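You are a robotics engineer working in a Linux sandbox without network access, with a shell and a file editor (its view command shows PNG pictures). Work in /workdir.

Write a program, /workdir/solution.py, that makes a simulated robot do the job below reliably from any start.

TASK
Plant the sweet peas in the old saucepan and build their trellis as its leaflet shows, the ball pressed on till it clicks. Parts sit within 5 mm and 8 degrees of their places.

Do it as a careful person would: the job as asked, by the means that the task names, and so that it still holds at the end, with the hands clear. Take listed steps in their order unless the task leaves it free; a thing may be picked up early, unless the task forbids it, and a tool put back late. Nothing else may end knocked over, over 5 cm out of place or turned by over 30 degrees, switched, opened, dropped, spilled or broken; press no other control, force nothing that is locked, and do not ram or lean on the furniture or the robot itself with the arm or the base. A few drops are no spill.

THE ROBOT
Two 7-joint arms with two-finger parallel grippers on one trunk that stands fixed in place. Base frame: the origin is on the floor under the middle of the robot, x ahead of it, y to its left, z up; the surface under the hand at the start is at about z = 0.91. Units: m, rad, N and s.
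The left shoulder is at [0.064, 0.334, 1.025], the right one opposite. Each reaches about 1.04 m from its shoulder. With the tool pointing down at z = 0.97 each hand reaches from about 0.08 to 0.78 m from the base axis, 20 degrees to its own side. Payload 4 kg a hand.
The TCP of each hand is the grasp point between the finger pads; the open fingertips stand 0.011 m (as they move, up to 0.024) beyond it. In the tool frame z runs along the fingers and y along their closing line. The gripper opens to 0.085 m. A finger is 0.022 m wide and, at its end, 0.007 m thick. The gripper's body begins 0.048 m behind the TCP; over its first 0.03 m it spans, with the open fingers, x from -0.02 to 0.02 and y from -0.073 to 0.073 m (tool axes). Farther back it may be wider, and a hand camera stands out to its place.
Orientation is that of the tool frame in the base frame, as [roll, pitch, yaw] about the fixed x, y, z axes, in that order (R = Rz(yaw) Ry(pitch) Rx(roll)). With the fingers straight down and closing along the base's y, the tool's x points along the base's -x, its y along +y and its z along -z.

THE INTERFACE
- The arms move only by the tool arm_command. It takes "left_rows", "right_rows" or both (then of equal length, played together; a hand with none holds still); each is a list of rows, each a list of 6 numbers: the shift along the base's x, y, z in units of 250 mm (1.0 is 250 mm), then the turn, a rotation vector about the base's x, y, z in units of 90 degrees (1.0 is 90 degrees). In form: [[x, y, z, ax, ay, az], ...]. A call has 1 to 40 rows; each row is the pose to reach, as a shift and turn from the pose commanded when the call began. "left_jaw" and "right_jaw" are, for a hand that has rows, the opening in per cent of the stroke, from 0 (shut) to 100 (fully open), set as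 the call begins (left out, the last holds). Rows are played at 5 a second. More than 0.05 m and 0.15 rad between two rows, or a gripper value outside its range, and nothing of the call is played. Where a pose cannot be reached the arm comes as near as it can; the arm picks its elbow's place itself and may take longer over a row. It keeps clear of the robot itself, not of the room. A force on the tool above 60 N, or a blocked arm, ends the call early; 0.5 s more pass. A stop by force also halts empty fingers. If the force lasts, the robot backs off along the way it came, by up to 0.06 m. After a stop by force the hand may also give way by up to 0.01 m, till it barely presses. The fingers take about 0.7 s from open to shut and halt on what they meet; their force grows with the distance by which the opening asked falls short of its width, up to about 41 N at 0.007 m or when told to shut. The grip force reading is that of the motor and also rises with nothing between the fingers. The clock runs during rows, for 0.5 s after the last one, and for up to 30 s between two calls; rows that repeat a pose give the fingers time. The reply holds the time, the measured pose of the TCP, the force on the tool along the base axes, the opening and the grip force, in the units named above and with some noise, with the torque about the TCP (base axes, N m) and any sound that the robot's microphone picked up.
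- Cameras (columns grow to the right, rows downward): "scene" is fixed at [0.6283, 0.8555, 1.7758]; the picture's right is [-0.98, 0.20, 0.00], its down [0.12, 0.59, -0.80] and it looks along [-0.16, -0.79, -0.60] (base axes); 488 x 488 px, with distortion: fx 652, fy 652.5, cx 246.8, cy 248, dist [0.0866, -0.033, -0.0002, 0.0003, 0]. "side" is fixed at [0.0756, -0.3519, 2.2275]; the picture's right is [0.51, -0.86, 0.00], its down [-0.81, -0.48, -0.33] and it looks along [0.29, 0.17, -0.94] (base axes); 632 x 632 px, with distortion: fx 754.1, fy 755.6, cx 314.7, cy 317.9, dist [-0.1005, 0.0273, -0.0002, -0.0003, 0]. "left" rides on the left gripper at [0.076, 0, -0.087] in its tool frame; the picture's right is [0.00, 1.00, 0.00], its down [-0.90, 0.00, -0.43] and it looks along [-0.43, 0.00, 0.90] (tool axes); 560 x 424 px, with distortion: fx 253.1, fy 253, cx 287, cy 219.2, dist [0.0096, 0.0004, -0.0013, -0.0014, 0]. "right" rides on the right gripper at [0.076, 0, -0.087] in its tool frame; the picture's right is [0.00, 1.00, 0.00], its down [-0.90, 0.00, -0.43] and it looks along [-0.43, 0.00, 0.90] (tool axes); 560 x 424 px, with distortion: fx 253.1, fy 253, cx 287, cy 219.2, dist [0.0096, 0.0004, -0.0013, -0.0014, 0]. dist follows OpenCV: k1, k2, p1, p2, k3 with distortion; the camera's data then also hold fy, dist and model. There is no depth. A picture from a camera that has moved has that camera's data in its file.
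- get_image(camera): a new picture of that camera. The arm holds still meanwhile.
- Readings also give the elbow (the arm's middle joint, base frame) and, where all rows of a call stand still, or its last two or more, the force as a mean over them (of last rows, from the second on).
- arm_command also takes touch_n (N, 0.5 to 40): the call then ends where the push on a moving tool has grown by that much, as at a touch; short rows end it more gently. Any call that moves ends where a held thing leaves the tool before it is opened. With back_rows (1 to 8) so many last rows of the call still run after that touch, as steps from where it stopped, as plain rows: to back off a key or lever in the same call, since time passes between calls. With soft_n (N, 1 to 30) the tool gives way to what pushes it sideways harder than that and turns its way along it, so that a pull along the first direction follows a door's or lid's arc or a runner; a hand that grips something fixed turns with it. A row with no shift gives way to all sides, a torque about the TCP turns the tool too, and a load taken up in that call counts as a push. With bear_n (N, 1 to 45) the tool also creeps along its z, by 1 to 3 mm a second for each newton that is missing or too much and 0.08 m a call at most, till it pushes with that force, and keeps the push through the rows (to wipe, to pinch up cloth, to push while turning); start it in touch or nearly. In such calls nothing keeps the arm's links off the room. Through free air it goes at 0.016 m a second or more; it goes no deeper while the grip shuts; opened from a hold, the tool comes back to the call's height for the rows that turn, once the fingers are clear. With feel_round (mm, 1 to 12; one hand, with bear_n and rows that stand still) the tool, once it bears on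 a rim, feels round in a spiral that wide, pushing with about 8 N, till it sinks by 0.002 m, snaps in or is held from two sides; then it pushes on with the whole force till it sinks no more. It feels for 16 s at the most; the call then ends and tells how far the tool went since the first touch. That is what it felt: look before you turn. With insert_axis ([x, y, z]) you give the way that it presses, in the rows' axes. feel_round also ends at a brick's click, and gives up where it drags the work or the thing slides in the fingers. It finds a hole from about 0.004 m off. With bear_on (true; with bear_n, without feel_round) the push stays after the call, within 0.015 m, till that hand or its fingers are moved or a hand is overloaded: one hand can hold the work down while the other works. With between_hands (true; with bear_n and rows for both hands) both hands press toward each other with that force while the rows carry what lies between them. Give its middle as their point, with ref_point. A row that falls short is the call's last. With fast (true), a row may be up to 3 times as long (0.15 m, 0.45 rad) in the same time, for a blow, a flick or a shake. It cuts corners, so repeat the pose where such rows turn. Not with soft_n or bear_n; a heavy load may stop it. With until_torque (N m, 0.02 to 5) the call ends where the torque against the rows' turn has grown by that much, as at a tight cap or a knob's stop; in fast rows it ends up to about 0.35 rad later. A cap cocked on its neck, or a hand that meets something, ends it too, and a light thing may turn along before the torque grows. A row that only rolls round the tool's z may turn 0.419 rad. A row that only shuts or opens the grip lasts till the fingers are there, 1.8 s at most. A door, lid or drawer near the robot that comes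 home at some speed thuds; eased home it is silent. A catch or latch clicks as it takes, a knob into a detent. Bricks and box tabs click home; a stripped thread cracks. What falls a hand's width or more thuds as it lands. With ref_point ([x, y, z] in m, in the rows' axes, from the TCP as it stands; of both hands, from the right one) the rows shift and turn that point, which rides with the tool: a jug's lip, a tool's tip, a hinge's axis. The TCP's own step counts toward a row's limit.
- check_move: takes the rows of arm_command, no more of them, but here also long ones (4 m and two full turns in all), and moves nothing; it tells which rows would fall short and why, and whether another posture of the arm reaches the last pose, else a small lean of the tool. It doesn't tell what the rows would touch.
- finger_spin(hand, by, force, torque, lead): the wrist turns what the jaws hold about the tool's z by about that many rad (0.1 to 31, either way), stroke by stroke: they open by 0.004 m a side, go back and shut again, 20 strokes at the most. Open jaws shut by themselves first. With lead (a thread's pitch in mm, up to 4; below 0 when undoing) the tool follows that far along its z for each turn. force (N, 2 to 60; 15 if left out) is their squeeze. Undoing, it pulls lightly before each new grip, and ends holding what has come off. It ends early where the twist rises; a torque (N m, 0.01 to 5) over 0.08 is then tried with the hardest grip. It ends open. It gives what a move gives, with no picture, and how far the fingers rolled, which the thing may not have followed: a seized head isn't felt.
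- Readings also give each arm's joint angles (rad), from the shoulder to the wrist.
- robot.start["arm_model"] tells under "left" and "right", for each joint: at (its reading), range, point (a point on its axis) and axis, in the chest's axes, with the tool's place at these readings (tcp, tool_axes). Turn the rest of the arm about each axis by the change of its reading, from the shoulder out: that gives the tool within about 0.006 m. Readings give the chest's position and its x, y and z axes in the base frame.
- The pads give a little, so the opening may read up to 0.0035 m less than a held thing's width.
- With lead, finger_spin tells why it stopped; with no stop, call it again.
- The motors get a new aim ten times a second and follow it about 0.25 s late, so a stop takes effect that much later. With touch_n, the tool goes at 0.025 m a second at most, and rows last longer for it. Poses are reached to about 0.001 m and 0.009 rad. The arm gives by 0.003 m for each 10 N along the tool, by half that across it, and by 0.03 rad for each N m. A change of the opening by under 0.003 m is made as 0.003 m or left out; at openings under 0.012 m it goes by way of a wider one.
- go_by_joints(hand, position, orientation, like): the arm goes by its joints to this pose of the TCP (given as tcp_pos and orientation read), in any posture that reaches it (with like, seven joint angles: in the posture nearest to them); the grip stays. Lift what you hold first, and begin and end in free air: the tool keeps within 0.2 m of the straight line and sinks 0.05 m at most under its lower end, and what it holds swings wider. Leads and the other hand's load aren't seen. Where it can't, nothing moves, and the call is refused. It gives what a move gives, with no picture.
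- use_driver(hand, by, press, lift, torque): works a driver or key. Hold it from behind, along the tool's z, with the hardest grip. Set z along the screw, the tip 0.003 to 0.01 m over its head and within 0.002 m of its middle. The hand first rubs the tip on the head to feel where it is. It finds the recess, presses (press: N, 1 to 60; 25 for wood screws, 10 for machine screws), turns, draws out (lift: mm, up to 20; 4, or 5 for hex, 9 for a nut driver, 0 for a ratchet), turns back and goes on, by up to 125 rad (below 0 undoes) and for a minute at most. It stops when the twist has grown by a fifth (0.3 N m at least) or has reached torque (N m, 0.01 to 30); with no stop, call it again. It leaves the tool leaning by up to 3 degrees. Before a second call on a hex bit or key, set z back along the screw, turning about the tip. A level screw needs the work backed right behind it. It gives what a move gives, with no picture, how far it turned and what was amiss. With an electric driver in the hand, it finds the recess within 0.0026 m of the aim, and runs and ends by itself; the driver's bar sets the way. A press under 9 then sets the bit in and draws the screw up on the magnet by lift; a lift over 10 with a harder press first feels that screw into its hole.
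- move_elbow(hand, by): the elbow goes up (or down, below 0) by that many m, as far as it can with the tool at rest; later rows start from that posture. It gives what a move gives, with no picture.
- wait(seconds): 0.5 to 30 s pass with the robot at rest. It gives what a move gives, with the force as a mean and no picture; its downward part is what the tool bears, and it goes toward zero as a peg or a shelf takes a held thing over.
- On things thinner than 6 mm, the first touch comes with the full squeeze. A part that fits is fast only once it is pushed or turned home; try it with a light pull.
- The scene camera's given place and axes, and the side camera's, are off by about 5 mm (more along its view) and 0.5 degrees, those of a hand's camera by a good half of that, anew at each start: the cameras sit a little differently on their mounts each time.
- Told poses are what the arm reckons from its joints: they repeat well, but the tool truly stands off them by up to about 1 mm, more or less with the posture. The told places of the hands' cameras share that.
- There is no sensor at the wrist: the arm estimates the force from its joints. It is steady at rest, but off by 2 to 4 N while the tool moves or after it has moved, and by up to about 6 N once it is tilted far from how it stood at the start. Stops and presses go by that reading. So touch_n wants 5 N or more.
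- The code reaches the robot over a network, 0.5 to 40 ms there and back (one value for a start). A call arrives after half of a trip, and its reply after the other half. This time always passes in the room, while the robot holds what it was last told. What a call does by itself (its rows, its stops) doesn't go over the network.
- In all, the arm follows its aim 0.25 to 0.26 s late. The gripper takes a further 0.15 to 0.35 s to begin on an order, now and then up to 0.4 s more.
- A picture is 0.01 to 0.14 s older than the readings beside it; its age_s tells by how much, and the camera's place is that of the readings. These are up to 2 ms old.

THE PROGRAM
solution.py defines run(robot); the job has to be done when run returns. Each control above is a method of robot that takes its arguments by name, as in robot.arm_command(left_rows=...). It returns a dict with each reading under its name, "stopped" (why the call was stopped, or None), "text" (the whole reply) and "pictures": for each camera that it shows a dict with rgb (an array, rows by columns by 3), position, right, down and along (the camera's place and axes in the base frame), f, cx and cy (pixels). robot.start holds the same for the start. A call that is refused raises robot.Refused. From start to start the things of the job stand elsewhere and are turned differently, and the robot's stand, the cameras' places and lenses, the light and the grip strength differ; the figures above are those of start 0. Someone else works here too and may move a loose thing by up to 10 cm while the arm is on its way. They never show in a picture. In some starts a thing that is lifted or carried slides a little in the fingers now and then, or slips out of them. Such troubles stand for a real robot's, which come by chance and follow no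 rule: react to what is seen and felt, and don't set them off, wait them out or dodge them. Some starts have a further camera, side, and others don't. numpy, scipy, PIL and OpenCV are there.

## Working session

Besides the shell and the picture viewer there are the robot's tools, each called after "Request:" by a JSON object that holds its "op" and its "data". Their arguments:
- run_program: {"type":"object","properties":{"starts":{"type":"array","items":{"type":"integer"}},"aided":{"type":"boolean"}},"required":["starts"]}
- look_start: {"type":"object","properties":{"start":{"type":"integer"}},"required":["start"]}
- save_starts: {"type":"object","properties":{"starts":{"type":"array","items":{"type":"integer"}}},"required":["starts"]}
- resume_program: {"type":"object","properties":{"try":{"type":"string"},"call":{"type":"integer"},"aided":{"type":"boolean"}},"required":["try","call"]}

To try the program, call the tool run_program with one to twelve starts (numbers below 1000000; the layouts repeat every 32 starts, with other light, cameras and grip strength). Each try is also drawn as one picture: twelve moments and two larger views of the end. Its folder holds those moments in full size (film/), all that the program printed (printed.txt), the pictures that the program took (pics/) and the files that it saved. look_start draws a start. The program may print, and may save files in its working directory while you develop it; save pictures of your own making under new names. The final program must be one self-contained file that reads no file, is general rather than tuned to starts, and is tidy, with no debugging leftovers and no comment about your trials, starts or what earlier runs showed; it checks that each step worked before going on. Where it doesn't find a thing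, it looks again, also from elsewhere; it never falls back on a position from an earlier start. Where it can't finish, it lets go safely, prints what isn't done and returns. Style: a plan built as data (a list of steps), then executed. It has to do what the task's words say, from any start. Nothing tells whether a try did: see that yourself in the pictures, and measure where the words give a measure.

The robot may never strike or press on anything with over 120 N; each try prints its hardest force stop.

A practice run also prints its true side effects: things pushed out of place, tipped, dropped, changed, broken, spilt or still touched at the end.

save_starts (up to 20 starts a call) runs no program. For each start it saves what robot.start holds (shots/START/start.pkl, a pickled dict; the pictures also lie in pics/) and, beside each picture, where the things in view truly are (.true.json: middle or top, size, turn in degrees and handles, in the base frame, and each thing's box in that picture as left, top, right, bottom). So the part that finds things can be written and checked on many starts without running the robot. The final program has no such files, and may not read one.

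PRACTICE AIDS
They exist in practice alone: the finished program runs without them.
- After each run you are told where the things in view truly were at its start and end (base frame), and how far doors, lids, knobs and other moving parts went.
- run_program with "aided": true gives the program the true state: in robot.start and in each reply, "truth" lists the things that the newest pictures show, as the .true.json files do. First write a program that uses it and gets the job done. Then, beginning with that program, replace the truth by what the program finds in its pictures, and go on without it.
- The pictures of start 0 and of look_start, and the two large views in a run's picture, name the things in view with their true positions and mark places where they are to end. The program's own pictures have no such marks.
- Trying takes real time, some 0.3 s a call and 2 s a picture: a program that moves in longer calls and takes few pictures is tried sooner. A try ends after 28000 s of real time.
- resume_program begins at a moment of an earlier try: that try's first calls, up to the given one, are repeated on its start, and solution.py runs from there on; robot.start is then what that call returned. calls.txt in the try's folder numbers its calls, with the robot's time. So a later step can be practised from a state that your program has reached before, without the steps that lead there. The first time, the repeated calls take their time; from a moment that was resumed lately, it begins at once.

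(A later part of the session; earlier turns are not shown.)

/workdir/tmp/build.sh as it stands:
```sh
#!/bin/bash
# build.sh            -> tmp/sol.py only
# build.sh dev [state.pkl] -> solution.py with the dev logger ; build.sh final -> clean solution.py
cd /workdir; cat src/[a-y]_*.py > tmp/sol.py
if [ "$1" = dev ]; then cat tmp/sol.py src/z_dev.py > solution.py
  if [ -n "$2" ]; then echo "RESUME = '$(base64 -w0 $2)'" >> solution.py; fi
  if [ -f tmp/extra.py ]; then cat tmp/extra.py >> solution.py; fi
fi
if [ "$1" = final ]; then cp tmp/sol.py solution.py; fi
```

Request:
{"op": "run_program", "data": {"starts": [16,17,18,19,20,21,22,23,24,25,26,27], "aided": false}}

```text
start 16: the program ran to its end; ended at 619 s after 460 calls; force stops 0; side effects: none; picture: runs/044_start16/film.png
truly, at the start (base frame, m): old red saucepan middle [0.402, -0.125, 0.962], turned -90.0 degrees; white trellis hoop middle [0.309, -0.442, 0.918], turned -30.0 degrees; sweet pea seedling middle [0.551, -0.168, 0.951], turned -22.0 degrees; blue trellis hoop middle [0.516, 0.044, 0.918], turned -96.0 degrees; sweet pea seedling middle [0.259, -0.18, 0.951], turned 133.0 degrees; beaded cane middle [0.467, -0.462, 1.06], turned -87.0 degrees; sweet pea label middle [0.469, -0.512, 0.962], turned -88.0 degrees; sweet pea seedling middle [0.242, -0.269, 0.951], turned 105.0 degrees; beaded cane middle [0.465, -0.412, 1.06], turned -87.0 degrees; beaded cane middle [0.463, -0.362, 1.06], turned -87.0 degrees; green trellis dome middle [0.343, 0.057, 0.948], turned -100.0 degrees; yellow ball finial middle [0.58, -0.391, 0.925], turned -141.0 degrees; cane rack middle [0.466, -0.437, 0.93], turned -88.0 degrees; trellis leaflet middle [0.716, -0.16, 1.043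], turned -90.0 degrees; small pink saucer middle [0.552, 0.23, 0.919], turned -90.0 degrees
truly, at the end (base frame, m): old red saucepan middle [0.402, -0.125, 0.962], turned -90.0 degrees; white trellis hoop middle [0.404, -0.19, 1.156], turned -90.0 degrees; sweet pea seedling middle [0.422, -0.224, 0.991], turned -34.0 degrees; blue trellis hoop middle [0.406, -0.189, 1.083], turned -90.0 degrees; sweet pea seedling middle [0.423, -0.157, 0.991], turned 142.0 degrees; beaded cane middle [0.37, -0.246, 1.07], turned -46.0 degrees; sweet pea label middle [0.338, -0.226, 0.998], turned -91.0 degrees; sweet pea seedling middle [0.362, -0.19, 0.991], turned 104.0 degrees; beaded cane middle [0.37, -0.135, 1.07], turned -32.0 degrees; beaded cane middle [0.466, -0.19, 1.07], turned -60.0 degrees; green trellis dome middle [0.418, -0.19, 1.237], turned -91.0 degrees; yellow ball finial middle [0.402, -0.19, 1.283], turned -115.0 degrees
The ball is not where it was; looking for it.
All steps are done.

start 17: the program ran to its end; ended at 684 s after 549 calls; force stops 0; side effects: none; picture: runs/044_start17/film.png
truly, at the start (base frame, m): old red saucepan middle [0.457, -0.027, 0.962], turned -88.0 degrees; white trellis hoop middle [0.399, -0.393, 0.918], turned 158.0 degrees; sweet pea seedling middle [0.295, -0.079, 0.951], turned 13.0 degrees; blue trellis hoop middle [0.512, 0.139, 0.918], turned -103.0 degrees; sweet pea seedling middle [0.609, -0.144, 0.951], turned 97.0 degrees; beaded cane middle [0.582, -0.361, 1.06], turned -95.0 degrees; sweet pea label middle [0.577, -0.411, 0.962], turned -95.0 degrees; sweet pea seedling middle [0.308, -0.203, 0.951], turned -12.0 degrees; beaded cane middle [0.586, -0.312, 1.06],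 turned -95.0 degrees; beaded cane middle [0.591, -0.262, 1.06], turned -95.0 degrees; green trellis dome middle [0.34, 0.143, 0.948], turned -90.0 degrees; yellow ball finial middle [0.45, -0.24, 0.925], turned 108.0 degrees; cane rack middle [0.584, -0.337, 0.93], turned -95.0 degrees; trellis leaflet middle [0.766, -0.06, 1.043], turned -90.0 degrees; small pink saucer middle [0.602, 0.33, 0.919], turned -90.0 degrees; bare succulent middle [0.722, 0.27, 0.945], turned -90.0 degrees
truly, at the end (base frame, m): old red saucepan middle [0.456, -0.028, 0.962], turned -88.0 degrees; white trellis hoop middle [0.461, -0.093, 1.156], turned -88.0 degrees; sweet pea seedling middle [0.48, -0.127, 0.991], turned -2.0 degrees; blue trellis hoop middle [0.463, -0.094, 1.083], turned -88.0 degrees; sweet pea seedling middle [0.476, -0.057, 0.991], turned 113.0 degrees; beaded cane middle [0.429, -0.15, 1.07], turned -28.0 degrees; sweet pea label middle [0.396, -0.131, 0.998], turned -88.0 degrees; sweet pea seedling middle [0.42, -0.095, 0.991], turned -4.0 degrees; beaded cane middle [0.425, -0.039, 1.07], turned -43.0 degrees; beaded cane middle [0.523, -0.091, 1.07], turned -72.0 degrees; green trellis dome middle [0.475, -0.092, 1.237], turned -88.0 degrees; yellow ball finial middle [0.459, -0.092, 1.283], turned -163.0 degrees
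Step 'stand cane 2 in its ferrule': the cane 2 has slid in the fingers.
Step 'stand cane 2 in its ferrule': the cane 2 has slid in the fingers.
Step 'stand cane 2 in its ferrule': the cane 2 does not go into its place.
Step 'stand cane 2 in its ferrule': the cane 2 has slid in the fingers.
All steps are done.

start 18: the program ran to its end; ended at 585 s after 428 calls; force stops 0; side effects: none; picture: runs/044_start18/film.png
truly, at the start (base frame, m): old red saucepan middle [0.452, -0.025, 0.962], turned -90.0 degrees; white trellis hoop middle [0.345, -0.286, 0.918], turned -92.0 degrees; sweet pea seedling middle [0.285, -0.078, 0.951], turned 38.0 degrees; blue trellis hoop middle [0.527, 0.161, 0.918], turned -75.0 degrees; sweet pea seedling middle [0.609, -0.092, 0.951], turned -57.0 degrees; beaded cane middle [0.519, -0.359, 1.06], turned -91.0 degrees; sweet pea label middle [0.518, -0.409, 0.962], turned -91.0 degrees; sweet pea seedling middle [0.324, -0.167, 0.951], turned 3.0 degrees; beaded cane middle [0.519, -0.309, 1.06], turned -91.0 degrees; beaded cane middle [0.52, -0.259, 1.06], turned -91.0 degrees; green trellis dome middle [0.335, 0.126, 0.948], turned -91.0 degrees; yellow ball finial middle [0.606, -0.332, 0.925], turned 119.0 degrees; cane rack middle [0.519, -0.334, 0.93], turned -91.0 degrees; trellis leaflet middle [0.766, -0.06, 1.043], turned -90.0 degrees; small pink saucer middle [0.602, 0.33, 0.919], turned -90.0 degrees; bare succulent middle [0.722, 0.27, 0.945], turned -90.0 degrees
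truly, at the end (base frame, m): old red saucepan middle [0.452, -0.025, 0.962], turned -90.0 degrees; white trellis hoop middle [0.451, -0.092, 1.156], turned 150.0 degrees; sweet pea seedling middle [0.412, -0.09, 0.991], turned 18.0 degrees; blue trellis hoop middle [0.455, -0.091, 1.083], turned -90.0 degrees; sweet pea seedling middle [0.471, -0.124, 0.991], turned -54.0 degrees; beaded cane middle [0.42, -0.145, 1.07], turned -75.0 degrees; sweet pea label middle [0.387, -0.127, 0.997], turned -90.0 degrees; sweet pea seedling middle [0.472, -0.056, 0.991], turned 1.0 degrees; beaded cane middle [0.42, -0.035, 1.07], turned -60.0 degrees; beaded cane middle [0.516, -0.09, 1.07], turned -60.0 degrees; green trellis dome middle [0.468, -0.091, 1.237], turned -90.0 degrees; yellow ball finial middle [0.452, -0.091, 1.283], turned -120.0 degrees
All steps are done.

start 19: the program ran to its end; ended at 579 s after 421 calls; force stops 0; side effects: none; picture: runs/044_start19/film.png
truly, at the start (base frame, m): old red saucepan middle [0.407, -0.125, 0.962], turned -88.0 degrees; white trellis hoop middle [0.308, -0.521, 0.918], turned -53.0 degrees; sweet pea seedling middle [0.25, -0.295, 0.951], turned 110.0 degrees; blue trellis hoop middle [0.498, 0.023, 0.918], turned -53.0 degrees; sweet pea seedling middle [0.569, -0.161, 0.951], turned -11.0 degrees; beaded cane middle [0.493, -0.459, 1.06], turned -108.0 degrees; sweet pea label middle [0.478, -0.506, 0.962], turned -108.0 degrees; sweet pea seedling middle [0.559, -0.259, 0.951], turned -133.0 degrees; beaded cane middle [0.509, -0.411, 1.06], turned -108.0 degrees; beaded cane middle [0.524, -0.363, 1.06], turned -108.0 degrees; green trellis dome middle [0.285, 0.007, 0.948],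 turned -88.0 degrees; yellow ball finial middle [0.218, -0.36, 0.925], turned -67.0 degrees; cane rack middle [0.501, -0.435, 0.93], turned -108.0 degrees; small pink saucer middle [0.552, 0.23, 0.919], turned -90.0 degrees; trellis leaflet middle [0.715, -0.178, 1.043], turned -90.0 degrees; bare succulent middle [0.672, 0.17, 0.945], turned -90.0 degrees
truly, at the end (base frame, m): old red saucepan middle [0.407, -0.125, 0.962], turned -88.0 degrees; white trellis hoop middle [0.408, -0.189, 1.156], turned 32.0 degrees; sweet pea seedling middle [0.369, -0.192, 0.991], turned 128.0 degrees; blue trellis hoop middle [0.413, -0.191, 1.083], turned -89.0 degrees; sweet pea seedling middle [0.428, -0.155, 0.991], turned -13.0 degrees; beaded cane middle [0.379, -0.247, 1.07], turned -58.0 degrees; sweet pea label middle [0.346, -0.228, 0.998], turned -88.0 degrees; sweet pea seedling middle [0.43, -0.224, 0.991], turned -131.0 degrees; beaded cane middle [0.375, -0.136, 1.07], turned -12.0 degrees; beaded cane middle [0.473, -0.188, 1.07], turned -75.0 degrees; green trellis dome middle [0.425, -0.19, 1.237], turned -88.0 degrees; yellow ball finial middle [0.409, -0.19, 1.283], turned -149.0 degrees
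All steps are done.

start 20: the program ran to its end; ended at 720 s after 528 calls; force stops 0; side effects: none; picture: runs/044_start20/film.png
truly, at the start (base frame, m): old red saucepan middle [0.402, -0.125, 0.962], turned -90.0 degrees; white trellis hoop middle [0.292, -0.467, 0.918], turned 135.0 degrees; sweet pea seedling middle [0.549, -0.261, 0.951], turned 56.0 degrees; blue trellis hoop middle [0.496, 0.038, 0.918], turned -113.0 degrees; sweet pea seedling middle [0.239, -0.244, 0.951], turned 151.0 degrees; beaded cane middle [0.477, -0.449, 1.06], turned -81.0 degrees; sweet pea label middle [0.485, -0.498, 0.962], turned -81.0 degrees; sweet pea seedling middle [0.258, -0.118, 0.951], turned -120.0 degrees; beaded cane middle [0.469, -0.399, 1.06], turned -81.0 degrees; beaded cane middle [0.461, -0.35, 1.06], turned -81.0 degrees; green trellis dome middle [0.29, 0.019, 0.948], turned -95.0 degrees; yellow ball finial middle [0.318, -0.333, 0.925], turned 90.0 degrees; cane rack middle [0.473, -0.424, 0.93], turned -81.0 degrees; trellis leaflet middle [0.713, -0.156, 1.043], turned -90.0 degrees; small pink saucer middle [0.552, 0.23, 0.919], turned -90.0 degrees
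truly, at the end (base frame, m): old red saucepan middle [0.402, -0.125, 0.962], turned -90.0 degrees; white trellis hoop middle [0.404, -0.19, 1.156], turned -90.0 degrees; sweet pea seedling middle [0.421, -0.226, 0.991], turned 60.0 degrees; blue trellis hoop middle [0.401, -0.195, 1.083], turned 151.0 degrees; sweet pea seedling middle [0.361, -0.191, 0.991], turned 150.0 degrees; beaded cane middle [0.37, -0.245, 1.07], turned -43.0 degrees; sweet pea label middle [0.338, -0.225, 0.998], turned -90.0 degrees; sweet pea seedling middle [0.422, -0.156, 0.991], turned -135.0 degrees; beaded cane middle [0.37, -0.135, 1.07], turned -28.0 degrees; beaded cane middle [0.466, -0.19, 1.07], turned -62.0 degrees; green trellis dome middle [0.418, -0.19, 1.237], turned -91.0 degrees; yellow ball finial middle [0.402, -0.19, 1.283], turned 77.0 degrees
The dome is not where it was; looking for it.
The ball has slipped out of the fingers.
The ball is not where it was; looking for it.
All steps are done.

start 21: the program ran to its end; ended at 833 s after 620 calls; force stops 0; side effects: none; picture: runs/044_start21/film.png
truly, at the start (base frame, m): old red saucepan middle [0.502, -0.075, 0.962], turned -90.0 degrees; white trellis hoop middle [0.371, -0.367, 0.918], turned 174.0 degrees; sweet pea seedling middle [0.362, -0.071, 0.951], turned -92.0 degrees; blue trellis hoop middle [0.611, 0.108, 0.918], turned -78.0 degrees; sweet pea seedling middle [0.643, -0.257, 0.951], turned -111.0 degrees; beaded cane middle [0.524, -0.437, 1.06], turned -99.0 degrees; sweet pea label middle [0.516, -0.486, 0.962], turned -99.0 degrees; sweet pea seedling middle [0.644, -0.334, 0.951], turned -145.0 degrees; beaded cane middle [0.532, -0.388, 1.06], turned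 -99.0 degrees; beaded cane middle [0.54, -0.338, 1.06], turned -99.0 degrees; green trellis dome middle [0.392, 0.063, 0.948], turned -88.0 degrees; yellow ball finial middle [0.332, -0.225, 0.925], turned 77.0 degrees; cane rack middle [0.528, -0.412, 0.93], turned -99.0 degrees; trellis leaflet middle [0.816, -0.11, 1.043], turned -90.0 degrees
truly, at the end (base frame, m): old red saucepan middle [0.502, -0.075, 0.962], turned -90.0 degrees; white trellis hoop middle [0.504, -0.14, 1.156], turned -90.0 degrees; sweet pea seedling middle [0.523, -0.105, 0.991], turned -115.0 degrees; blue trellis hoop middle [0.504, -0.14, 1.083], turned -90.0 degrees; sweet pea seedling middle [0.521, -0.175, 0.991], turned -99.0 degrees; beaded cane middle [0.47, -0.195, 1.07], turned -73.0 degrees; sweet pea label middle [0.438, -0.175, 0.997], turned -92.0 degrees; sweet pea seedling middle [0.46, -0.14, 0.991], turned -120.0 degrees; beaded cane middle [0.47, -0.085, 1.07], turned -60.0 degrees; beaded cane middle [0.566, -0.14, 1.07], turned -75.0 degrees; green trellis dome middle [0.494, -0.126, 1.237], turned 30.0 degrees; yellow ball finial middle [0.502, -0.14, 1.283], turned -129.0 degrees
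The dome is not where it was; looking for it.
Step 'set the dome on the canes': the dome does not go into its place.
Step 'set the dome on the canes': the dome does not go into its place.
All steps are done.

start 22: the program ran to its end; ended at 651 s after 468 calls; force stops 0; side effects: none; picture: runs/044_start22/film.png
truly, at the start (base frame, m): old red saucepan middle [0.452, -0.025, 0.962], turned -90.0 degrees; white trellis hoop middle [0.329, -0.388, 0.918], turned 78.0 degrees; sweet pea seedling middle [0.291, -0.191, 0.951], turned 169.0 degrees; blue trellis hoop middle [0.511, 0.092, 0.918], turned -83.0 degrees; sweet pea seedling middle [0.369, -0.245, 0.951], turned 92.0 degrees; beaded cane middle [0.494, -0.384, 1.06], turned -101.0 degrees; sweet pea label middle [0.484, -0.433, 0.962], turned -102.0 degrees; sweet pea seedling middle [0.626, -0.24, 0.951], turned -31.0 degrees; beaded cane middle [0.504, -0.335, 1.06], turned -101.0 degrees; beaded cane middle [0.514, -0.286, 1.06], turned -101.0 degrees; green trellis dome middle [0.345, 0.145, 0.948], turned -92.0 degrees; yellow ball finial middle [0.296, -0.078, 0.925], turned -13.0 degrees; cane rack middle [0.499, -0.36, 0.93], turned -102.0 degrees; trellis leaflet middle [0.766, -0.06, 1.043], turned -90.0 degrees; small pink saucer middle [0.602, 0.33, 0.919], turned -90.0 degrees; bare succulent middle [0.722, 0.27, 0.945], turned -90.0 degrees
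truly, at the end (base frame, m): old red saucepan middle [0.452, -0.025, 0.962], turned -90.0 degrees; white trellis hoop middle [0.451, -0.092, 1.156], turned 150.0 degrees; sweet pea seedling middle [0.473, -0.123, 0.991], turned 172.0 degrees; blue trellis hoop middle [0.455, -0.09, 1.083], turned -90.0 degrees; sweet pea seedling middle [0.473, -0.054, 0.991], turned 104.0 degrees; beaded cane middle [0.42, -0.145, 1.07], turned -74.0 degrees; sweet pea label middle [0.388, -0.126, 0.998], turned -94.0 degrees; sweet pea seedling middle [0.412, -0.091, 0.991], turned 15.0 degrees; beaded cane middle [0.42, -0.035, 1.07], turned -60.0 degrees; beaded cane middle [0.516, -0.09, 1.07], turned -75.0 degrees; green trellis dome middle [0.468, -0.09, 1.237], turned -90.0 degrees; yellow ball finial middle [0.452, -0.09, 1.283], turned -120.0 degrees
Step 'set the dome on the canes': the dome has slid in the fingers.
Step 'set the dome on the canes': the dome cannot be put there as it is held.
All steps are done.

start 23: the program ran to its end; ended at 619 s after 442 calls; force stops 0; side effects: none; picture: runs/044_start23/film.png
truly, at the start (base frame, m): old red saucepan middle [0.456, -0.022, 0.962], turned -89.0 degrees; white trellis hoop middle [0.327, -0.401, 0.918], turned -88.0 degrees; sweet pea seedling middle [0.307, -0.043, 0.951], turned 3.0 degrees; blue trellis hoop middle [0.546, 0.099, 0.918], turned -99.0 degrees; sweet pea seedling middle [0.362, -0.218, 0.951], turned 105.0 degrees; beaded cane middle [0.494, -0.386, 1.06], turned -107.0 degrees; sweet pea label middle [0.479, -0.434, 0.962], turned -107.0 degrees; sweet pea seedling middle [0.304, -0.156, 0.951], turned 9.0 degrees; beaded cane middle [0.509, -0.339, 1.06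], turned -107.0 degrees; beaded cane middle [0.524, -0.291, 1.06], turned -107.0 degrees; green trellis dome middle [0.35, 0.107, 0.948], turned -94.0 degrees; yellow ball finial middle [0.275, -0.099, 0.925], turned 174.0 degrees; cane rack middle [0.502, -0.362, 0.93], turned -107.0 degrees; trellis leaflet middle [0.766, -0.06, 1.043], turned -90.0 degrees
truly, at the end (base frame, m): old red saucepan middle [0.456, -0.022, 0.962], turned -90.0 degrees; white trellis hoop middle [0.456, -0.085, 1.156], turned 31.0 degrees; sweet pea seedling middle [0.476, -0.052, 0.991], turned -15.0 degrees; blue trellis hoop middle [0.459, -0.087, 1.083], turned -88.0 degrees; sweet pea seedling middle [0.477, -0.122, 0.991], turned 119.0 degrees; beaded cane middle [0.426, -0.143, 1.07], turned -75.0 degrees; sweet pea label middle [0.393, -0.124, 0.998], turned -90.0 degrees; sweet pea seedling middle [0.417, -0.088, 0.991], turned 11.0 degrees; beaded cane middle [0.425, -0.032, 1.07], turned -43.0 degrees; beaded cane middle [0.521, -0.086, 1.07], turned -76.0 degrees; green trellis dome middle [0.45, -0.1, 1.237], turned 151.0 degrees; yellow ball finial middle [0.457, -0.086, 1.283], turned -172.0 degrees
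All steps are done.

start 24: the program ran to its end; ended at 622 s after 447 calls; force stops 0; side effects: none; picture: runs/044_start24/film.png
truly, at the start (base frame, m): old red saucepan middle [0.5, -0.045, 0.962], turned -89.0 degrees; white trellis hoop middle [0.351, -0.352, 0.918], turned -111.0 degrees; sweet pea seedling middle [0.307, -0.02, 0.951], turned -90.0 degrees; blue trellis hoop middle [0.529, 0.162, 0.918], turned -73.0 degrees; sweet pea seedling middle [0.34, -0.098, 0.951], turned 167.0 degrees; beaded cane middle [0.512, -0.345, 1.06], turned -90.0 degrees; sweet pea label middle [0.512, -0.395, 0.962], turned -90.0 degrees; sweet pea seedling middle [0.665, -0.316, 0.951], turned 155.0 degrees; beaded cane middle [0.512, -0.295, 1.06], turned -90.0 degrees; beaded cane middle [0.512, -0.245, 1.06], turned -90.0 degrees; green trellis dome middle [0.346, 0.12, 0.948], turned -87.0 degrees; yellow ball finial middle [0.354, -0.159, 0.925], turned 100.0 degrees; cane rack middle [0.512, -0.32, 0.93], turned -90.0 degrees; small pink saucer middle [0.602, 0.33, 0.919], turned -90.0 degrees
truly, at the end (base frame, m): old red saucepan middle [0.5, -0.045, 0.962], turned -89.0 degrees; white trellis hoop middle [0.5, -0.113, 1.156], turned 151.0 degrees; sweet pea seedling middle [0.521, -0.145, 0.991], turned -120.0 degrees; blue trellis hoop middle [0.504, -0.112, 1.083], turned -88.0 degrees; sweet pea seedling middle [0.52, -0.075, 0.991], turned 166.0 degrees; beaded cane middle [0.47, -0.167, 1.07], turned -74.0 degrees; sweet pea label middle [0.437, -0.147, 0.998], turned -89.0 degrees; sweet pea seedling middle [0.461, -0.111, 0.991], turned -170.0 degrees; beaded cane middle [0.468, -0.056, 1.07], turned -59.0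 degrees; beaded cane middle [0.565, -0.11, 1.07], turned -73.0 degrees; green trellis dome middle [0.493, -0.125, 1.237], turned 152.0 degrees; yellow ball finial middle [0.5, -0.111, 1.283], turned -179.0 degrees; trellis leaflet middle [0.766, -0.06, 1.043], turned -90.0 degrees
All steps are done.

start 25: the program ran to its end; ended at 255 s after 182 calls; force stops 0; side effects: none; picture: runs/044_start25/film.png
truly, at the start (base frame, m): old red saucepan middle [0.469, -0.033, 0.962], turned -96.0 degrees; white trellis hoop middle [0.365, -0.37, 0.918], turned 53.0 degrees; sweet pea seedling middle [0.31, -0.019, 0.951], turned -96.0 degrees; blue trellis hoop middle [0.566, 0.081, 0.918], turned -85.0 degrees; sweet pea seedling middle [0.319, -0.087, 0.951], turned -87.0 degrees; beaded cane middle [0.538, -0.366, 1.06], turned -82.0 degrees; sweet pea label middle [0.545, -0.415, 0.962], turned -82.0 degrees; sweet pea seedling middle [0.338, -0.236, 0.951], turned 90.0 degrees; beaded cane middle [0.532, -0.316, 1.06], turned -82.0 degrees; beaded cane middle [0.525, -0.267, 1.06], turned -82.0 degrees; green trellis dome middle [0.4, 0.163, 0.948], turned -104.0 degrees; yellow ball finial middle [0.323, -0.175, 0.925], turned -13.0 degrees; cane rack middle [0.535, -0.341, 0.93], turned -82.0 degrees
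truly, at the end (base frame, m): old red saucepan middle [0.469, -0.033, 0.962], turned -96.0 degrees; white trellis hoop middle [0.365, -0.37, 0.918], turned 53.0 degrees; sweet pea seedling middle [0.478, -0.134, 0.991], turned -125.0 degrees; blue trellis hoop middle [0.566, 0.081, 0.918], turned -85.0 degrees; sweet pea seedling middle [0.485, -0.064, 0.991], turned -97.0 degrees; beaded cane middle [0.538, -0.366, 1.06], turned -82.0 degrees; sweet pea label middle [0.545, -0.415, 0.962], turned -82.0 degrees; sweet pea seedling middle [0.422, -0.094, 0.991], turned 105.0 degrees; beaded cane middle [0.532, -0.316, 1.06], turned -82.0 degrees; beaded cane middle [0.525, -0.267, 1.06], turned -82.0 degrees; green trellis dome middle [0.4, 0.163, 0.948], turned -104.0 degrees; yellow ball finial middle [0.323, -0.175, 0.925], turned -13.0 degrees; cane rack middle [0.535, -0.341, 0.93], turned -82.0 degrees; trellis leaflet middle [0.76, -0.045, 1.043], turned -90.0 degrees; bare succulent middle [0.722, 0.27, 0.945], turned -90.0 degrees; small pink saucer middle [0.602, 0.33, 0.919], turned -90.0 degrees
Step 'stand the label in its slot': the fingers did not close on the label.
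Step 'stand the label in its slot': the fingers did not close on the label.
Step 'stand the label in its slot': the fingers did not close on the label.
Step 'stand the label in its slot': the fingers did not close on the label.
Giving up: step 'stand the label in its slot' keeps failing.
Not done: stand the label in its slot; stand cane 1 in its ferrule; stand cane 2 in its ferrule; stand cane 3 in its ferrule; slide on the blue hoop; slide on the white hoop; set the dome on the canes; press on the ball.

start 26: the program ran to its end; ended at 613 s after 449 calls; force stops 0; side effects: none; picture: runs/044_start26/film.png
truly, at the start (base frame, m): old red saucepan middle [0.52, -0.044, 0.962], turned -90.0 degrees; white trellis hoop middle [0.436, -0.325, 0.918], turned -82.0 degrees; sweet pea seedling middle [0.375, -0.159, 0.951], turned -5.0 degrees; blue trellis hoop middle [0.62, 0.112, 0.918], turned -91.0 degrees; sweet pea seedling middle [0.329, -0.068, 0.951], turned -88.0 degrees; beaded cane middle [0.588, -0.361, 1.06], turned -83.0 degrees; sweet pea label middle [0.594, -0.41, 0.962], turned -83.0 degrees; sweet pea seedling middle [0.666, -0.158, 0.951], turned 89.0 degrees; beaded cane middle [0.581, -0.311, 1.06], turned -83.0 degrees; beaded cane middle [0.575, -0.261, 1.06], turned -83.0 degrees; green trellis dome middle [0.462, 0.169, 0.948], turned -84.0 degrees; yellow ball finial middle [0.318, -0.312, 0.925], turned -86.0 degrees; trellis leaflet middle [0.816, -0.06, 1.043], turned -90.0 degrees; cane rack middle [0.585, -0.336, 0.93], turned -83.0 degrees
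truly, at the end (base frame, m): old red saucepan middle [0.52, -0.044, 0.962], turned -90.0 degrees; white trellis hoop middle [0.519, -0.111, 1.156], turned 149.0 degrees; sweet pea seedling middle [0.54, -0.075, 0.991], turned -1.0 degrees; blue trellis hoop middle [0.522, -0.108, 1.083], turned -90.0 degrees; sweet pea seedling middle [0.48, -0.109, 0.991], turned -106.0 degrees; beaded cane middle [0.487, -0.164, 1.07], turned -60.0 degrees; sweet pea label middle [0.455, -0.144, 0.998], turned -92.0 degrees; sweet pea seedling middle [0.54, -0.143, 0.991], turned 104.0 degrees; beaded cane middle [0.488, -0.053, 1.07], turned -45.0 degrees; beaded cane middle [0.584, -0.11, 1.07], turned -54.0 degrees; green trellis dome middle [0.536, -0.109, 1.237], turned -90.0 degrees; yellow ball finial middle [0.52, -0.108, 1.283], turned -144.0 degrees
All steps are done.

start 27: the program ran to its end; ended at 576 s after 426 calls; force stops 0; side effects: none; picture: runs/044_start27/film.png
truly, at the start (base frame, m): old red saucepan middle [0.502, -0.075, 0.962], turned -90.0 degrees; white trellis hoop middle [0.41, -0.477, 0.918], turned 15.0 degrees; sweet pea seedling middle [0.409, -0.276, 0.951], turned -149.0 degrees; blue trellis hoop middle [0.619, 0.04, 0.918], turned -99.0 degrees; sweet pea seedling middle [0.343, -0.117, 0.951], turned -129.0 degrees; beaded cane middle [0.584, -0.377, 1.06], turned -114.0 degrees; sweet pea label middle [0.564, -0.423, 0.962], turned -114.0 degrees; sweet pea seedling middle [0.326, -0.236, 0.951], turned -51.0 degrees; beaded cane middle [0.604, -0.332, 1.06], turned -114.0 degrees; beaded cane middle [0.624, -0.286, 1.06], turned -114.0 degrees; green trellis dome middle [0.442, 0.104, 0.948],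 turned -77.0 degrees; yellow ball finial middle [0.405, -0.341, 0.925], turned -24.0 degrees; trellis leaflet middle [0.816, -0.11, 1.043], turned -90.0 degrees; small pink saucer middle [0.652, 0.28, 0.919], turned -90.0 degrees; bare succulent middle [0.772, 0.22, 0.945], turned -90.0 degrees
truly, at the end (base frame, m): old red saucepan middle [0.502, -0.075, 0.962], turned -90.0 degrees; white trellis hoop middle [0.501, -0.142, 1.156], turned 150.0 degrees; sweet pea seedling middle [0.522, -0.174, 0.991], turned -136.0 degrees; blue trellis hoop middle [0.506, -0.139, 1.083], turned -90.0 degrees; sweet pea seedling middle [0.523, -0.106, 0.991], turned -146.0 degrees; beaded cane middle [0.47, -0.196, 1.07], turned -90.0 degrees; sweet pea label middle [0.439, -0.176, 0.998], turned -91.0 degrees; sweet pea seedling middle [0.461, -0.14, 0.991], turned -48.0 degrees; beaded cane middle [0.47, -0.085, 1.07], turned -75.0 degrees; beaded cane middle [0.566, -0.14, 1.07], turned -90.0 degrees; green trellis dome middle [0.518, -0.139, 1.237], turned -90.0 degrees; yellow ball finial middle [0.502, -0.139, 1.283], turned -139.0 degrees
All steps are done.
```

```bash
cd /workdir; sed -n 143,182p runs/044_start25/calls.txt | cut -c1-260; ls runs/044_start25/pics | tail -8
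```

```text
143 203.8 s go_by_joints
144 206.4 s go_by_joints
145 209.0 s go_by_joints
146 211.5 s go_by_joints
147 214.5 s go_by_joints
148 217.4 s go_by_joints
149 218.4 s go_by_joints
150 218.4 s get_image
151 219.2 s arm_command
152 221.7 s arm_command
153 222.8 s arm_command
154 223.9 s arm_command
155 225.1 s arm_command
156 226.1 s arm_command
157 226.9 s go_by_joints
158 226.9 s get_image
159 227.7 s arm_command
160 230.2 s arm_command
161 231.3 s arm_command
162 232.4 s arm_command
163 233.7 s arm_command
164 234.8 s arm_command
165 235.6 s go_by_joints
166 235.6 s get_image
167 236.4 s arm_command
168 238.9 s arm_command
169 240.0 s arm_command
170 241.1 s arm_command
171 242.2 s arm_command
172 243.2 s arm_command
173 244.0 s go_by_joints
174 244.0 s get_image
175 244.8 s arm_command
176 247.3 s arm_command
177 248.6 s arm_command
178 249.7 s arm_command
179 250.8 s arm_command
180 252.5 s go_by_joints
181 254.1 s go_by_joints
182 255.4 s go_by_joints
177_right.json
177_right.png
185_right.json
185_right.png
194_right.json
194_right.png
203_right.json
203_right.png
```

```bash
cd /workdir; cat src/z_dev.py | cut -c1-260; cat tmp/ed.py; cat tmp/show.py | head -30
```

```text
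def angle(a, b):
    return np.degrees(np.arccos(np.clip(unit(a) @ unit(b), -1, 1)))


# ================================================================ DEV ONLY
import pickle, base64, traceback, time
np.set_printoptions(precision=4, suppress=True, linewidth=170)
DEV = {"n": 0, "truth": {}, "G": None, "k": 0}
RESUME = None
_print = print
def print(*a, **k):
    with open("log.txt", "a") as f: _print(*a, **k, file=f)
    if not str(a[0]).startswith((" ", "==", "choose", "wall", "depth", "check", "CRASH")): _print(*a, **k)
def mm(v): return "[" + " ".join(f"{1000*a:.1f}" for a in v[:3]) + ("|" + " ".join(f"{np.degrees(a):.1f}" for a in v[3:]) if len(v) > 3 else "") + "]"
class Spy:
    def __init__(s, r): s.r = r; s.start = r.start; s.Refused = r.Refused; s.last = r.start
    def __getattr__(s, name):
        def f(**k):
            cpu = time.process_time() - DEV.get("cpu", 0); q0 = DEV["G"].mover.posture(k.get("hand", "left")) if DEV["G"] else 0
            try: out = getattr(s.r, name)(**k)
            except s.r.Refused as e:
                print("  REFUSED", DEV["n"], name, e, {a: np.round(b, 3).tolist() for a, b in k.items() if a in ("position", "orientation", "like")}, DEV["G"].mover.posture(k.get("hand", "left"))); raise
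            DEV["n"] += 1; DEV["cpu"] = time.process_time() if "t" in out else DEV.get("cpu", 0); took = out.get("t", DEV.get("t", 0)) - DEV.get("t", 0) - cpu; DEV["t"] = out.get("t", DEV.get("t", 0))
            with open("moves.pkl", "ab") as fh: pickle.dump((DEV["n"], name, k, {a: b for a, b in out.items() if a not in ("pictures", "text", "arm_model")}), fh)
            if name == "get_image":
                if out.get("truth"):
                    tr = out["truth"]; DEV["truth"] = tr["things"] if isinstance(tr, dict) else tr
                return out
            h = k.get("hand") or ("left" if "left_rows" in k else "right")
            extra = " ".join(f"{a.split('_')[-1 if a.endswith('jaw') else 0]}={b:.0f}" for a, b in k.items() if a.endswith("jaw") or a in ("touch_n", "bear_n", "feel_round", "soft_n"))
            note = ""
            if name == "go_by_joints":
                e = np.abs(np.array(out[h + "_joint angles"]) - k["like"]).max(); note = f"qerr {e:.2f}" if e > 0.2 else ""
                extra_t = took - 0.7 - 2.89 * np.abs(np.array(out[h + "_joint angles"]) - q0).max()
                if extra_t > 0.7: note += f" SLOW {extra_t:.1f} cpu {cpu:.1f}"
            low = out["text"].lower()
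            snd = [l for l in out["text"].splitlines() if any(w in l.lower() for w in ("sound", "click", "thud", "felt", "heard"))]
            if extra or out["stopped"] or note or snd or np.abs(out[h + "_wrist_force"]).max() > 8:
                print(f"  #{DEV['n']} t{out['t']:.0f} {h[0]} {name[:3]} {extra} p{np.array(out[h+'_tcp_pos'])} F{np.round(out[h+'_wrist_force'],1)} w{out[h+'_width']:.4f} g{out[h+'_grip_force']:.0f}", (out["stopped"] or "").split(";")[0].replace("the force on 
            return out
        return f
def draw(view, items, sc=3):
    im = (255 * (np.clip(view.image, 0, 255) / 255) ** 0.6).astype(np.uint8)[:, :, ::-1].copy(); im[view.free < 0.5] //= 2
    im = cv2.resize(im, None, fx=sc, fy=sc, interpolation=cv2.INTER_CUBIC); allp = []
    for shape, frame in items:
        pts, nr, col = outline(shape, frame, view, view.frame)
        if not len(pts): continue
        uv = view.project(place(frame, pts))[0]; f, c = edges(view, uv, nr, col, 2.5 * shape.rough // 0.5 * 0.5); allp.append(uv)
        for p, ff, cc in zip(uv, f, c):
            cv2.circle(im, tuple(np.round(((p + 0.5) * sc - 0.5) * 16).astype(int)), 10, (0, 255, 0) if cc > 0.5 and abs(ff) < 1.2 * shape.rough else (0, 0, 255), -1, cv2.LINE_AA, 4)
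    if allp:
        a = np.vstack(allp); lo = np.maximum((a.min(0) - 30) * sc, 0).astype(int); hi = ((a.max(0) + 30) * sc).astype(int); im = im[lo[1]:hi[1], lo[0]:hi[0]]
    if view.frame[2, 1] > 0: im = cv2.rotate(im, cv2.ROTATE_180)
    return im
SHAPES = {k: v for k, v in list(globals().items()) if isinstance(v, Shape)}
def shape_name(s): return next((k for k, v in SHAPES.items() if v is s), "?")
_fit = fit
def fit(guesses, views, *a, **k):
    before = [(shape_name(g.shape), g.frame, g.doubt, g.pivot) for g in guesses]
    out = _fit(guesses, views, *a, **k)
    who = traceback.extract_stack()[-2].name
    if who == "measure" and not a:
        if guesses: print("  mates", "; ".join(mm(difference(f, g.frame)) for (n, f, _, _), g in zip(before, guesses)))
        return out
    if (who == "find_at" or not who.startswith("find") or (who == "find_turn" and 0)) and not (who == "confirm" and len(views) > 3):
        tag = f"{DEV['n']:03d}_{who}_{DEV['k']}"; DEV["k"] += 1
        if len(views) < 5: print(f"  fit {tag}:", "; ".join(f"{n} {mm(difference(f, g.frame))} " + ",".join(f"{m:.0f}/{c}" for m, c in zip(g.match, g.count)) for (n, f, _, _), g in zip(before, guesses)))
        pickle.dump({"before": before, "after": [g.frame for g in guesses], "views": [(v.number, v.hand, v.frame, np.packbits(v.free > 0.5)) for v in views],
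                     "things": [(t.name, shape_name(t.shape), t.frame) for t in DEV["G"].room.things]}, open(f"fit_{tag}.pkl", "wb"))
    return out
_view = Mover.view
def view(s, hand):
    v = _view(s, hand); DEV["pic"] = DEV.get("pic", 0) + 1; v.number = DEV["pic"]; return v
Mover.view = view
KEY = {"saucepan": "saucepan", "rack": "rack", "cane": "beaded", "label": "label", "blue": "blue", "white": "white", "dome": "dome", "ball": "ball", "seedling": "seedling"}
def versus(t):
    c = [x for x in DEV["truth"] if KEY[t.name.split()[0]] in x["name"]]
    if not c or t.frame is None: return f"{t.name}: -"
    pts = place(t.frame, t.shape.cloud); mid = (pts.min(0) + pts.max(0)) / 2
    x = min(c, key=lambda x: np.linalg.norm(np.array(x["centre"]) - mid))
    return f"{t.name}: err{mm(np.r_[mid[:2] - x['centre'][:2], pts[:, 2].min() - x['foot_top_z'][0]])} true z{x['foot_top_z']} tilt {x['tilt']} yaw {x['yaw']} (mine {heading(t.frame[:3, 0]) - 90:.1f})"
def state(G):
    return {"things": [(t.frame, t.placed, shape_name(t.looks)) for t in G.room.things], "slots": [next((k for k, x in enumerate(RACK_SLOTS) if x is t.slot), None) for t in G.room.things], "held": G.held and (G.room.things.index(G.held.part), G.held.hand, G.he
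def wrap(cls, name, after):
    old = getattr(cls, name)
    def new(s, *a, **k):
        out = old(s, *a, **k); after(s, a, out); return out
    setattr(cls, name, new)
def saved(G, label):
    pickle.dump(state(G), open(f"state_{DEV['n']}.pkl", "wb")); print(f"== {label} done at call {DEV['n']} t {G.mover.readings['t']:.0f} cpu {time.process_time():.0f}")
def after_survey(s, a, out):
    print("wall", s.room.wall, "back", s.room.back, "mounts", {h: mm(difference(np.eye(4), m)) for h, m in s.mover.mounts.items()})
    if DEV["truth"]:
        for t in s.room.things: print("  ", versus(t))
    saved(DEV["G"], "survey")
wrap(Eyes, "survey", after_survey)
def after_choose(s, a, out):
    tz = out[3].tool[:3, :3]; print(f"choose {out[0].name} {out[2]} aside {out[1]} leeway {s.room.leeway} w {out[3].width} tilt {angle(tz[:, 2], -Z):.0f} az {heading(tz[:, 2]):.0f} above {int(tz[2, 0] > 0)} at {out[0].frame[:3, 3]}")
wrap(Gardener, "choose", after_choose)
def after_put(s, a, out):
    if DEV["truth"]: print("  ", out, versus(a[1]))
    saved(s, a[1].name)
def after_measure(s, a, out):
    h = s.held; t = Thing(h.part.name, h.part.shape, 0, [], frame=s.mover.tool(h.hand) @ out[0])
    if DEV["truth"]: print(f"  grip #{DEV['n']} moved {1000 * np.linalg.norm(place(out[0], t.shape.sparse) - place(h.in_tool, t.shape.sparse), axis=1).max():.1f} mytilt {angle(t.frame[:3, 2], Z):.0f}", versus(t))
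wrap(Gardener, "measure", after_measure)
wrap(Gardener, "check", after_put)
def dump(tag):
    G = DEV["G"]; st = state(G); st["readings"] = {k: v for k, v in G.mover.readings.items() if k not in ("pictures", "truth")}
    st["start"] = {k: v for k, v in G.mover.robot.start.items() if k not in ("pictures", "truth")}; st["loads"] = G.mover.loads; st["path"] = DEV.get("path"); st["leeway"] = G.room.leeway; st["extra"] = {k: v for k, v in vars(G).items() if isinstance(v, (float
    pickle.dump(st, open(f"dump_{tag}.pkl", "wb"))
def after_path(s, a, out):
    DEV["path"] = a
    if out is None: print("  no path", a[0], DEV["n"]); dump(f"path{DEV['n']}")
wrap(Mover, "path", after_path)
_init = Gardener.__init__
def init(s, robot):
    _init(s, robot); DEV["G"] = s
    if RESUME:
        st = pickle.loads(base64.b64decode(RESUME)); DEV["n"] = st["n"]; s.mover.mounts = st["mounts"]; s.room.floor, s.room.wall, s.room.back = st["room"]
        for t, (f, p, l) in zip(s.room.things, st["things"]): t.frame, t.placed, t.looks = f, p, SHAPES[l]
        for t, k in zip(s.room.things, st["slots"]): t.slot = None if k is None else RACK_SLOTS[k]
        if st["held"]: s.held = Held(s.room.things[st["held"][0]], *st["held"][1:4], None if st["held"][4] is None else RACK_SLOTS[st["held"][4]], False); s.mover.take_load(s.held.hand, load_spheres(s.held.part.shape, s.held.in_tool))
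        s.steps = s.steps[sum(t.placed for t in s.room.things):]; s.eyes.survey = lambda: None
        if "left_tcp_pos" not in robot.start or "arm_model" not in robot.start: print("resume keys", list(robot.start))
Gardener.__init__ = init
_run = run
def run(robot):
    try: _run(Spy(robot))
    except Exception as e: print("CRASH", repr(e), [f"{f.name}:{f.lineno}" for f in traceback.extract_tb(e.__traceback__)]); dump("crash")
def sub(f,a,b):
    f='/workdir/src/'+f; s=open(f).read(); assert s.count(a)==1,(f,s.count(a),a); open(f,'w').write(s.replace(a,b))
"""show.py RUN TAGGLOB... : overlays of saved fits"""
import glob,pickle,sys
from dev import *
import sol
from types import SimpleNamespace as NS
def pic_file(run,n,h):
    l=[f for f in sorted(glob.glob(f'{run}/pics/*.png')) if '/000_' not in f]
    if '005_' in run: n=[1,2,6,8,10,12,14,17,20,22,25,28,32].index(n)+1
    assert h in l[n-1],(n,h,l[n-1])
    return [l[n-1]]
def load_fit(f,run=None):
    d=pickle.load(open(f,'rb')); run=run or f.rsplit('/',1)[0]; V=[]
    if not glob.glob(run+'/pics'): run=run.rsplit('/',1)[0]
    for n,h,frame,free in d['views']:
        v=View(cam.load(pic_file(run,n,h)[0]),h,np.eye(4),np.array([[0,0,-5,0.01,0]])); v.frame=frame; v.free=np.unpackbits(free).reshape(v.free.shape).astype(np.float32); v.number=n; V.append(v)
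    d['views']=V; d['shapes']=[getattr(sol,b[0],None) for b in d['before']]
    d['known']=[NS(name=n,shape=getattr(sol,s),frame=fr) for n,s,fr in d['things'] if fr is not None and not any(np.allclose(fr,b[1]) for b in d['before'])]
    for v in V: v.heed(d['known'])
    return d
def fitpic(v,items,size=620):
    im=draw(v,items,3,True); k=size/max(im.shape[:2]); im=cv2.resize(im,None,fx=k,fy=k,interpolation=cv2.INTER_AREA if k<1 else cv2.INTER_CUBIC)
    if v.frame[2,1]<0: im=cv2.rotate(im,cv2.ROTATE_180)
    cv2.putText(im,f'{v.number}{v.hand[0]}',(5,18),0,0.6,(0,255,255),2); return im
if __name__=='__main__':
    run=glob.glob(f'/workdir/runs/{sys.argv[1]}*')[0]; ims=[]
    for t in sys.argv[2:]:
        for f in sorted(glob.glob(f'{run}/**/fit_{t}*.pkl',recursive=True)):
            d=load_fit(f); ims+=[fitpic(v,list(zip(d['shapes'],d['after'])),460) for v in d['views']]
    mont.mont(ims,4 if len(ims)>3 else len(ims))
```

```bash
cd /workdir; bash tmp/build.sh dev; python3 - <<'E'
import cv2,numpy as np
ims=[cv2.imread(f'runs/044_start25/pics/{n}_right.png') for n in ('177','203')]
ims=[cv2.resize((255*(i/255)**0.6).astype(np.uint8),None,fx=1.3,fy=1.3) for i in ims]
cv2.imwrite('tmp/a.png',np.hstack(ims))
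E
```

```text
(no output)
```

View /workdir/tmp/a.png

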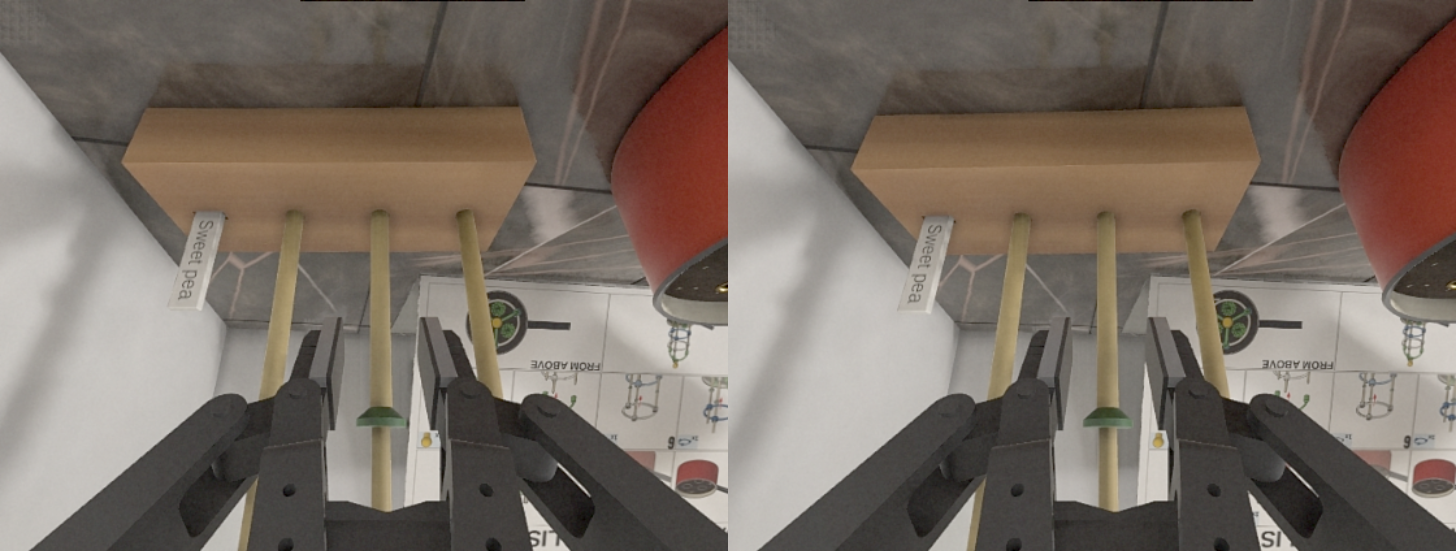

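Request:
{"op": "run_program", "data": {"starts": [25], "aided": true}}

```text
start 25: the program ran to its end; ended at 253 s after 184 calls; force stops 0; side effects: none; picture: runs/045_start25/film.png
truly, at the start (base frame, m): old red saucepan middle [0.469, -0.033, 0.962], turned -96.0 degrees; white trellis hoop middle [0.365, -0.37, 0.918], turned 53.0 degrees; sweet pea seedling middle [0.31, -0.019, 0.951], turned -96.0 degrees; blue trellis hoop middle [0.566, 0.081, 0.918], turned -85.0 degrees; sweet pea seedling middle [0.319, -0.087, 0.951], turned -87.0 degrees; beaded cane middle [0.538, -0.366, 1.06], turned -82.0 degrees; sweet pea label middle [0.545, -0.415, 0.962], turned -82.0 degrees; sweet pea seedling middle [0.338, -0.236, 0.951], turned 90.0 degrees; beaded cane middle [0.532, -0.316, 1.06], turned -82.0 degrees; beaded cane middle [0.525, -0.267, 1.06], turned -82.0 degrees; green trellis dome middle [0.4, 0.163, 0.948], turned -104.0 degrees; yellow ball finial middle [0.323, -0.175, 0.925], turned -13.0 degrees; cane rack middle [0.535, -0.341, 0.93], turned -82.0 degrees
truly, at the end (base frame, m): old red saucepan middle [0.469, -0.033, 0.962], turned -96.0 degrees; white trellis hoop middle [0.365, -0.37, 0.918], turned 53.0 degrees; sweet pea seedling middle [0.478, -0.134, 0.991], turned -125.0 degrees; blue trellis hoop middle [0.566, 0.081, 0.918], turned -85.0 degrees; sweet pea seedling middle [0.485, -0.066, 0.991], turned -96.0 degrees; beaded cane middle [0.538, -0.366, 1.06], turned -82.0 degrees; sweet pea label middle [0.545, -0.415, 0.962], turned -82.0 degrees; sweet pea seedling middle [0.422, -0.094, 0.991], turned 107.0 degrees; beaded cane middle [0.532, -0.316, 1.06], turned -82.0 degrees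; beaded cane middle [0.525, -0.267, 1.06], turned -82.0 degrees; green trellis dome middle [0.4, 0.163, 0.948], turned -104.0 degrees; yellow ball finial middle [0.323, -0.175, 0.925], turned -13.0 degrees; cane rack middle [0.535, -0.341, 0.93], turned -82.0 degrees; trellis leaflet middle [0.76, -0.045, 1.043], turned -90.0 degrees; bare succulent middle [0.722, 0.27, 0.945], turned -90.0 degrees; small pink saucer middle [0.602, 0.33, 0.919], turned -90.0 degrees
Step 'stand the label in its slot': the fingers did not close on the label.
Step 'stand the label in its slot': the fingers did not close on the label.
Step 'stand the label in its slot': the fingers did not close on the label.
Step 'stand the label in its slot': the fingers did not close on the label.
Giving up: step 'stand the label in its slot' keeps failing.
Not done: stand the label in its slot; stand cane 1 in its ferrule; stand cane 2 in its ferrule; stand cane 3 in its ferrule; slide on the blue hoop; slide on the white hoop; set the dome on the canes; press on the ball.
```

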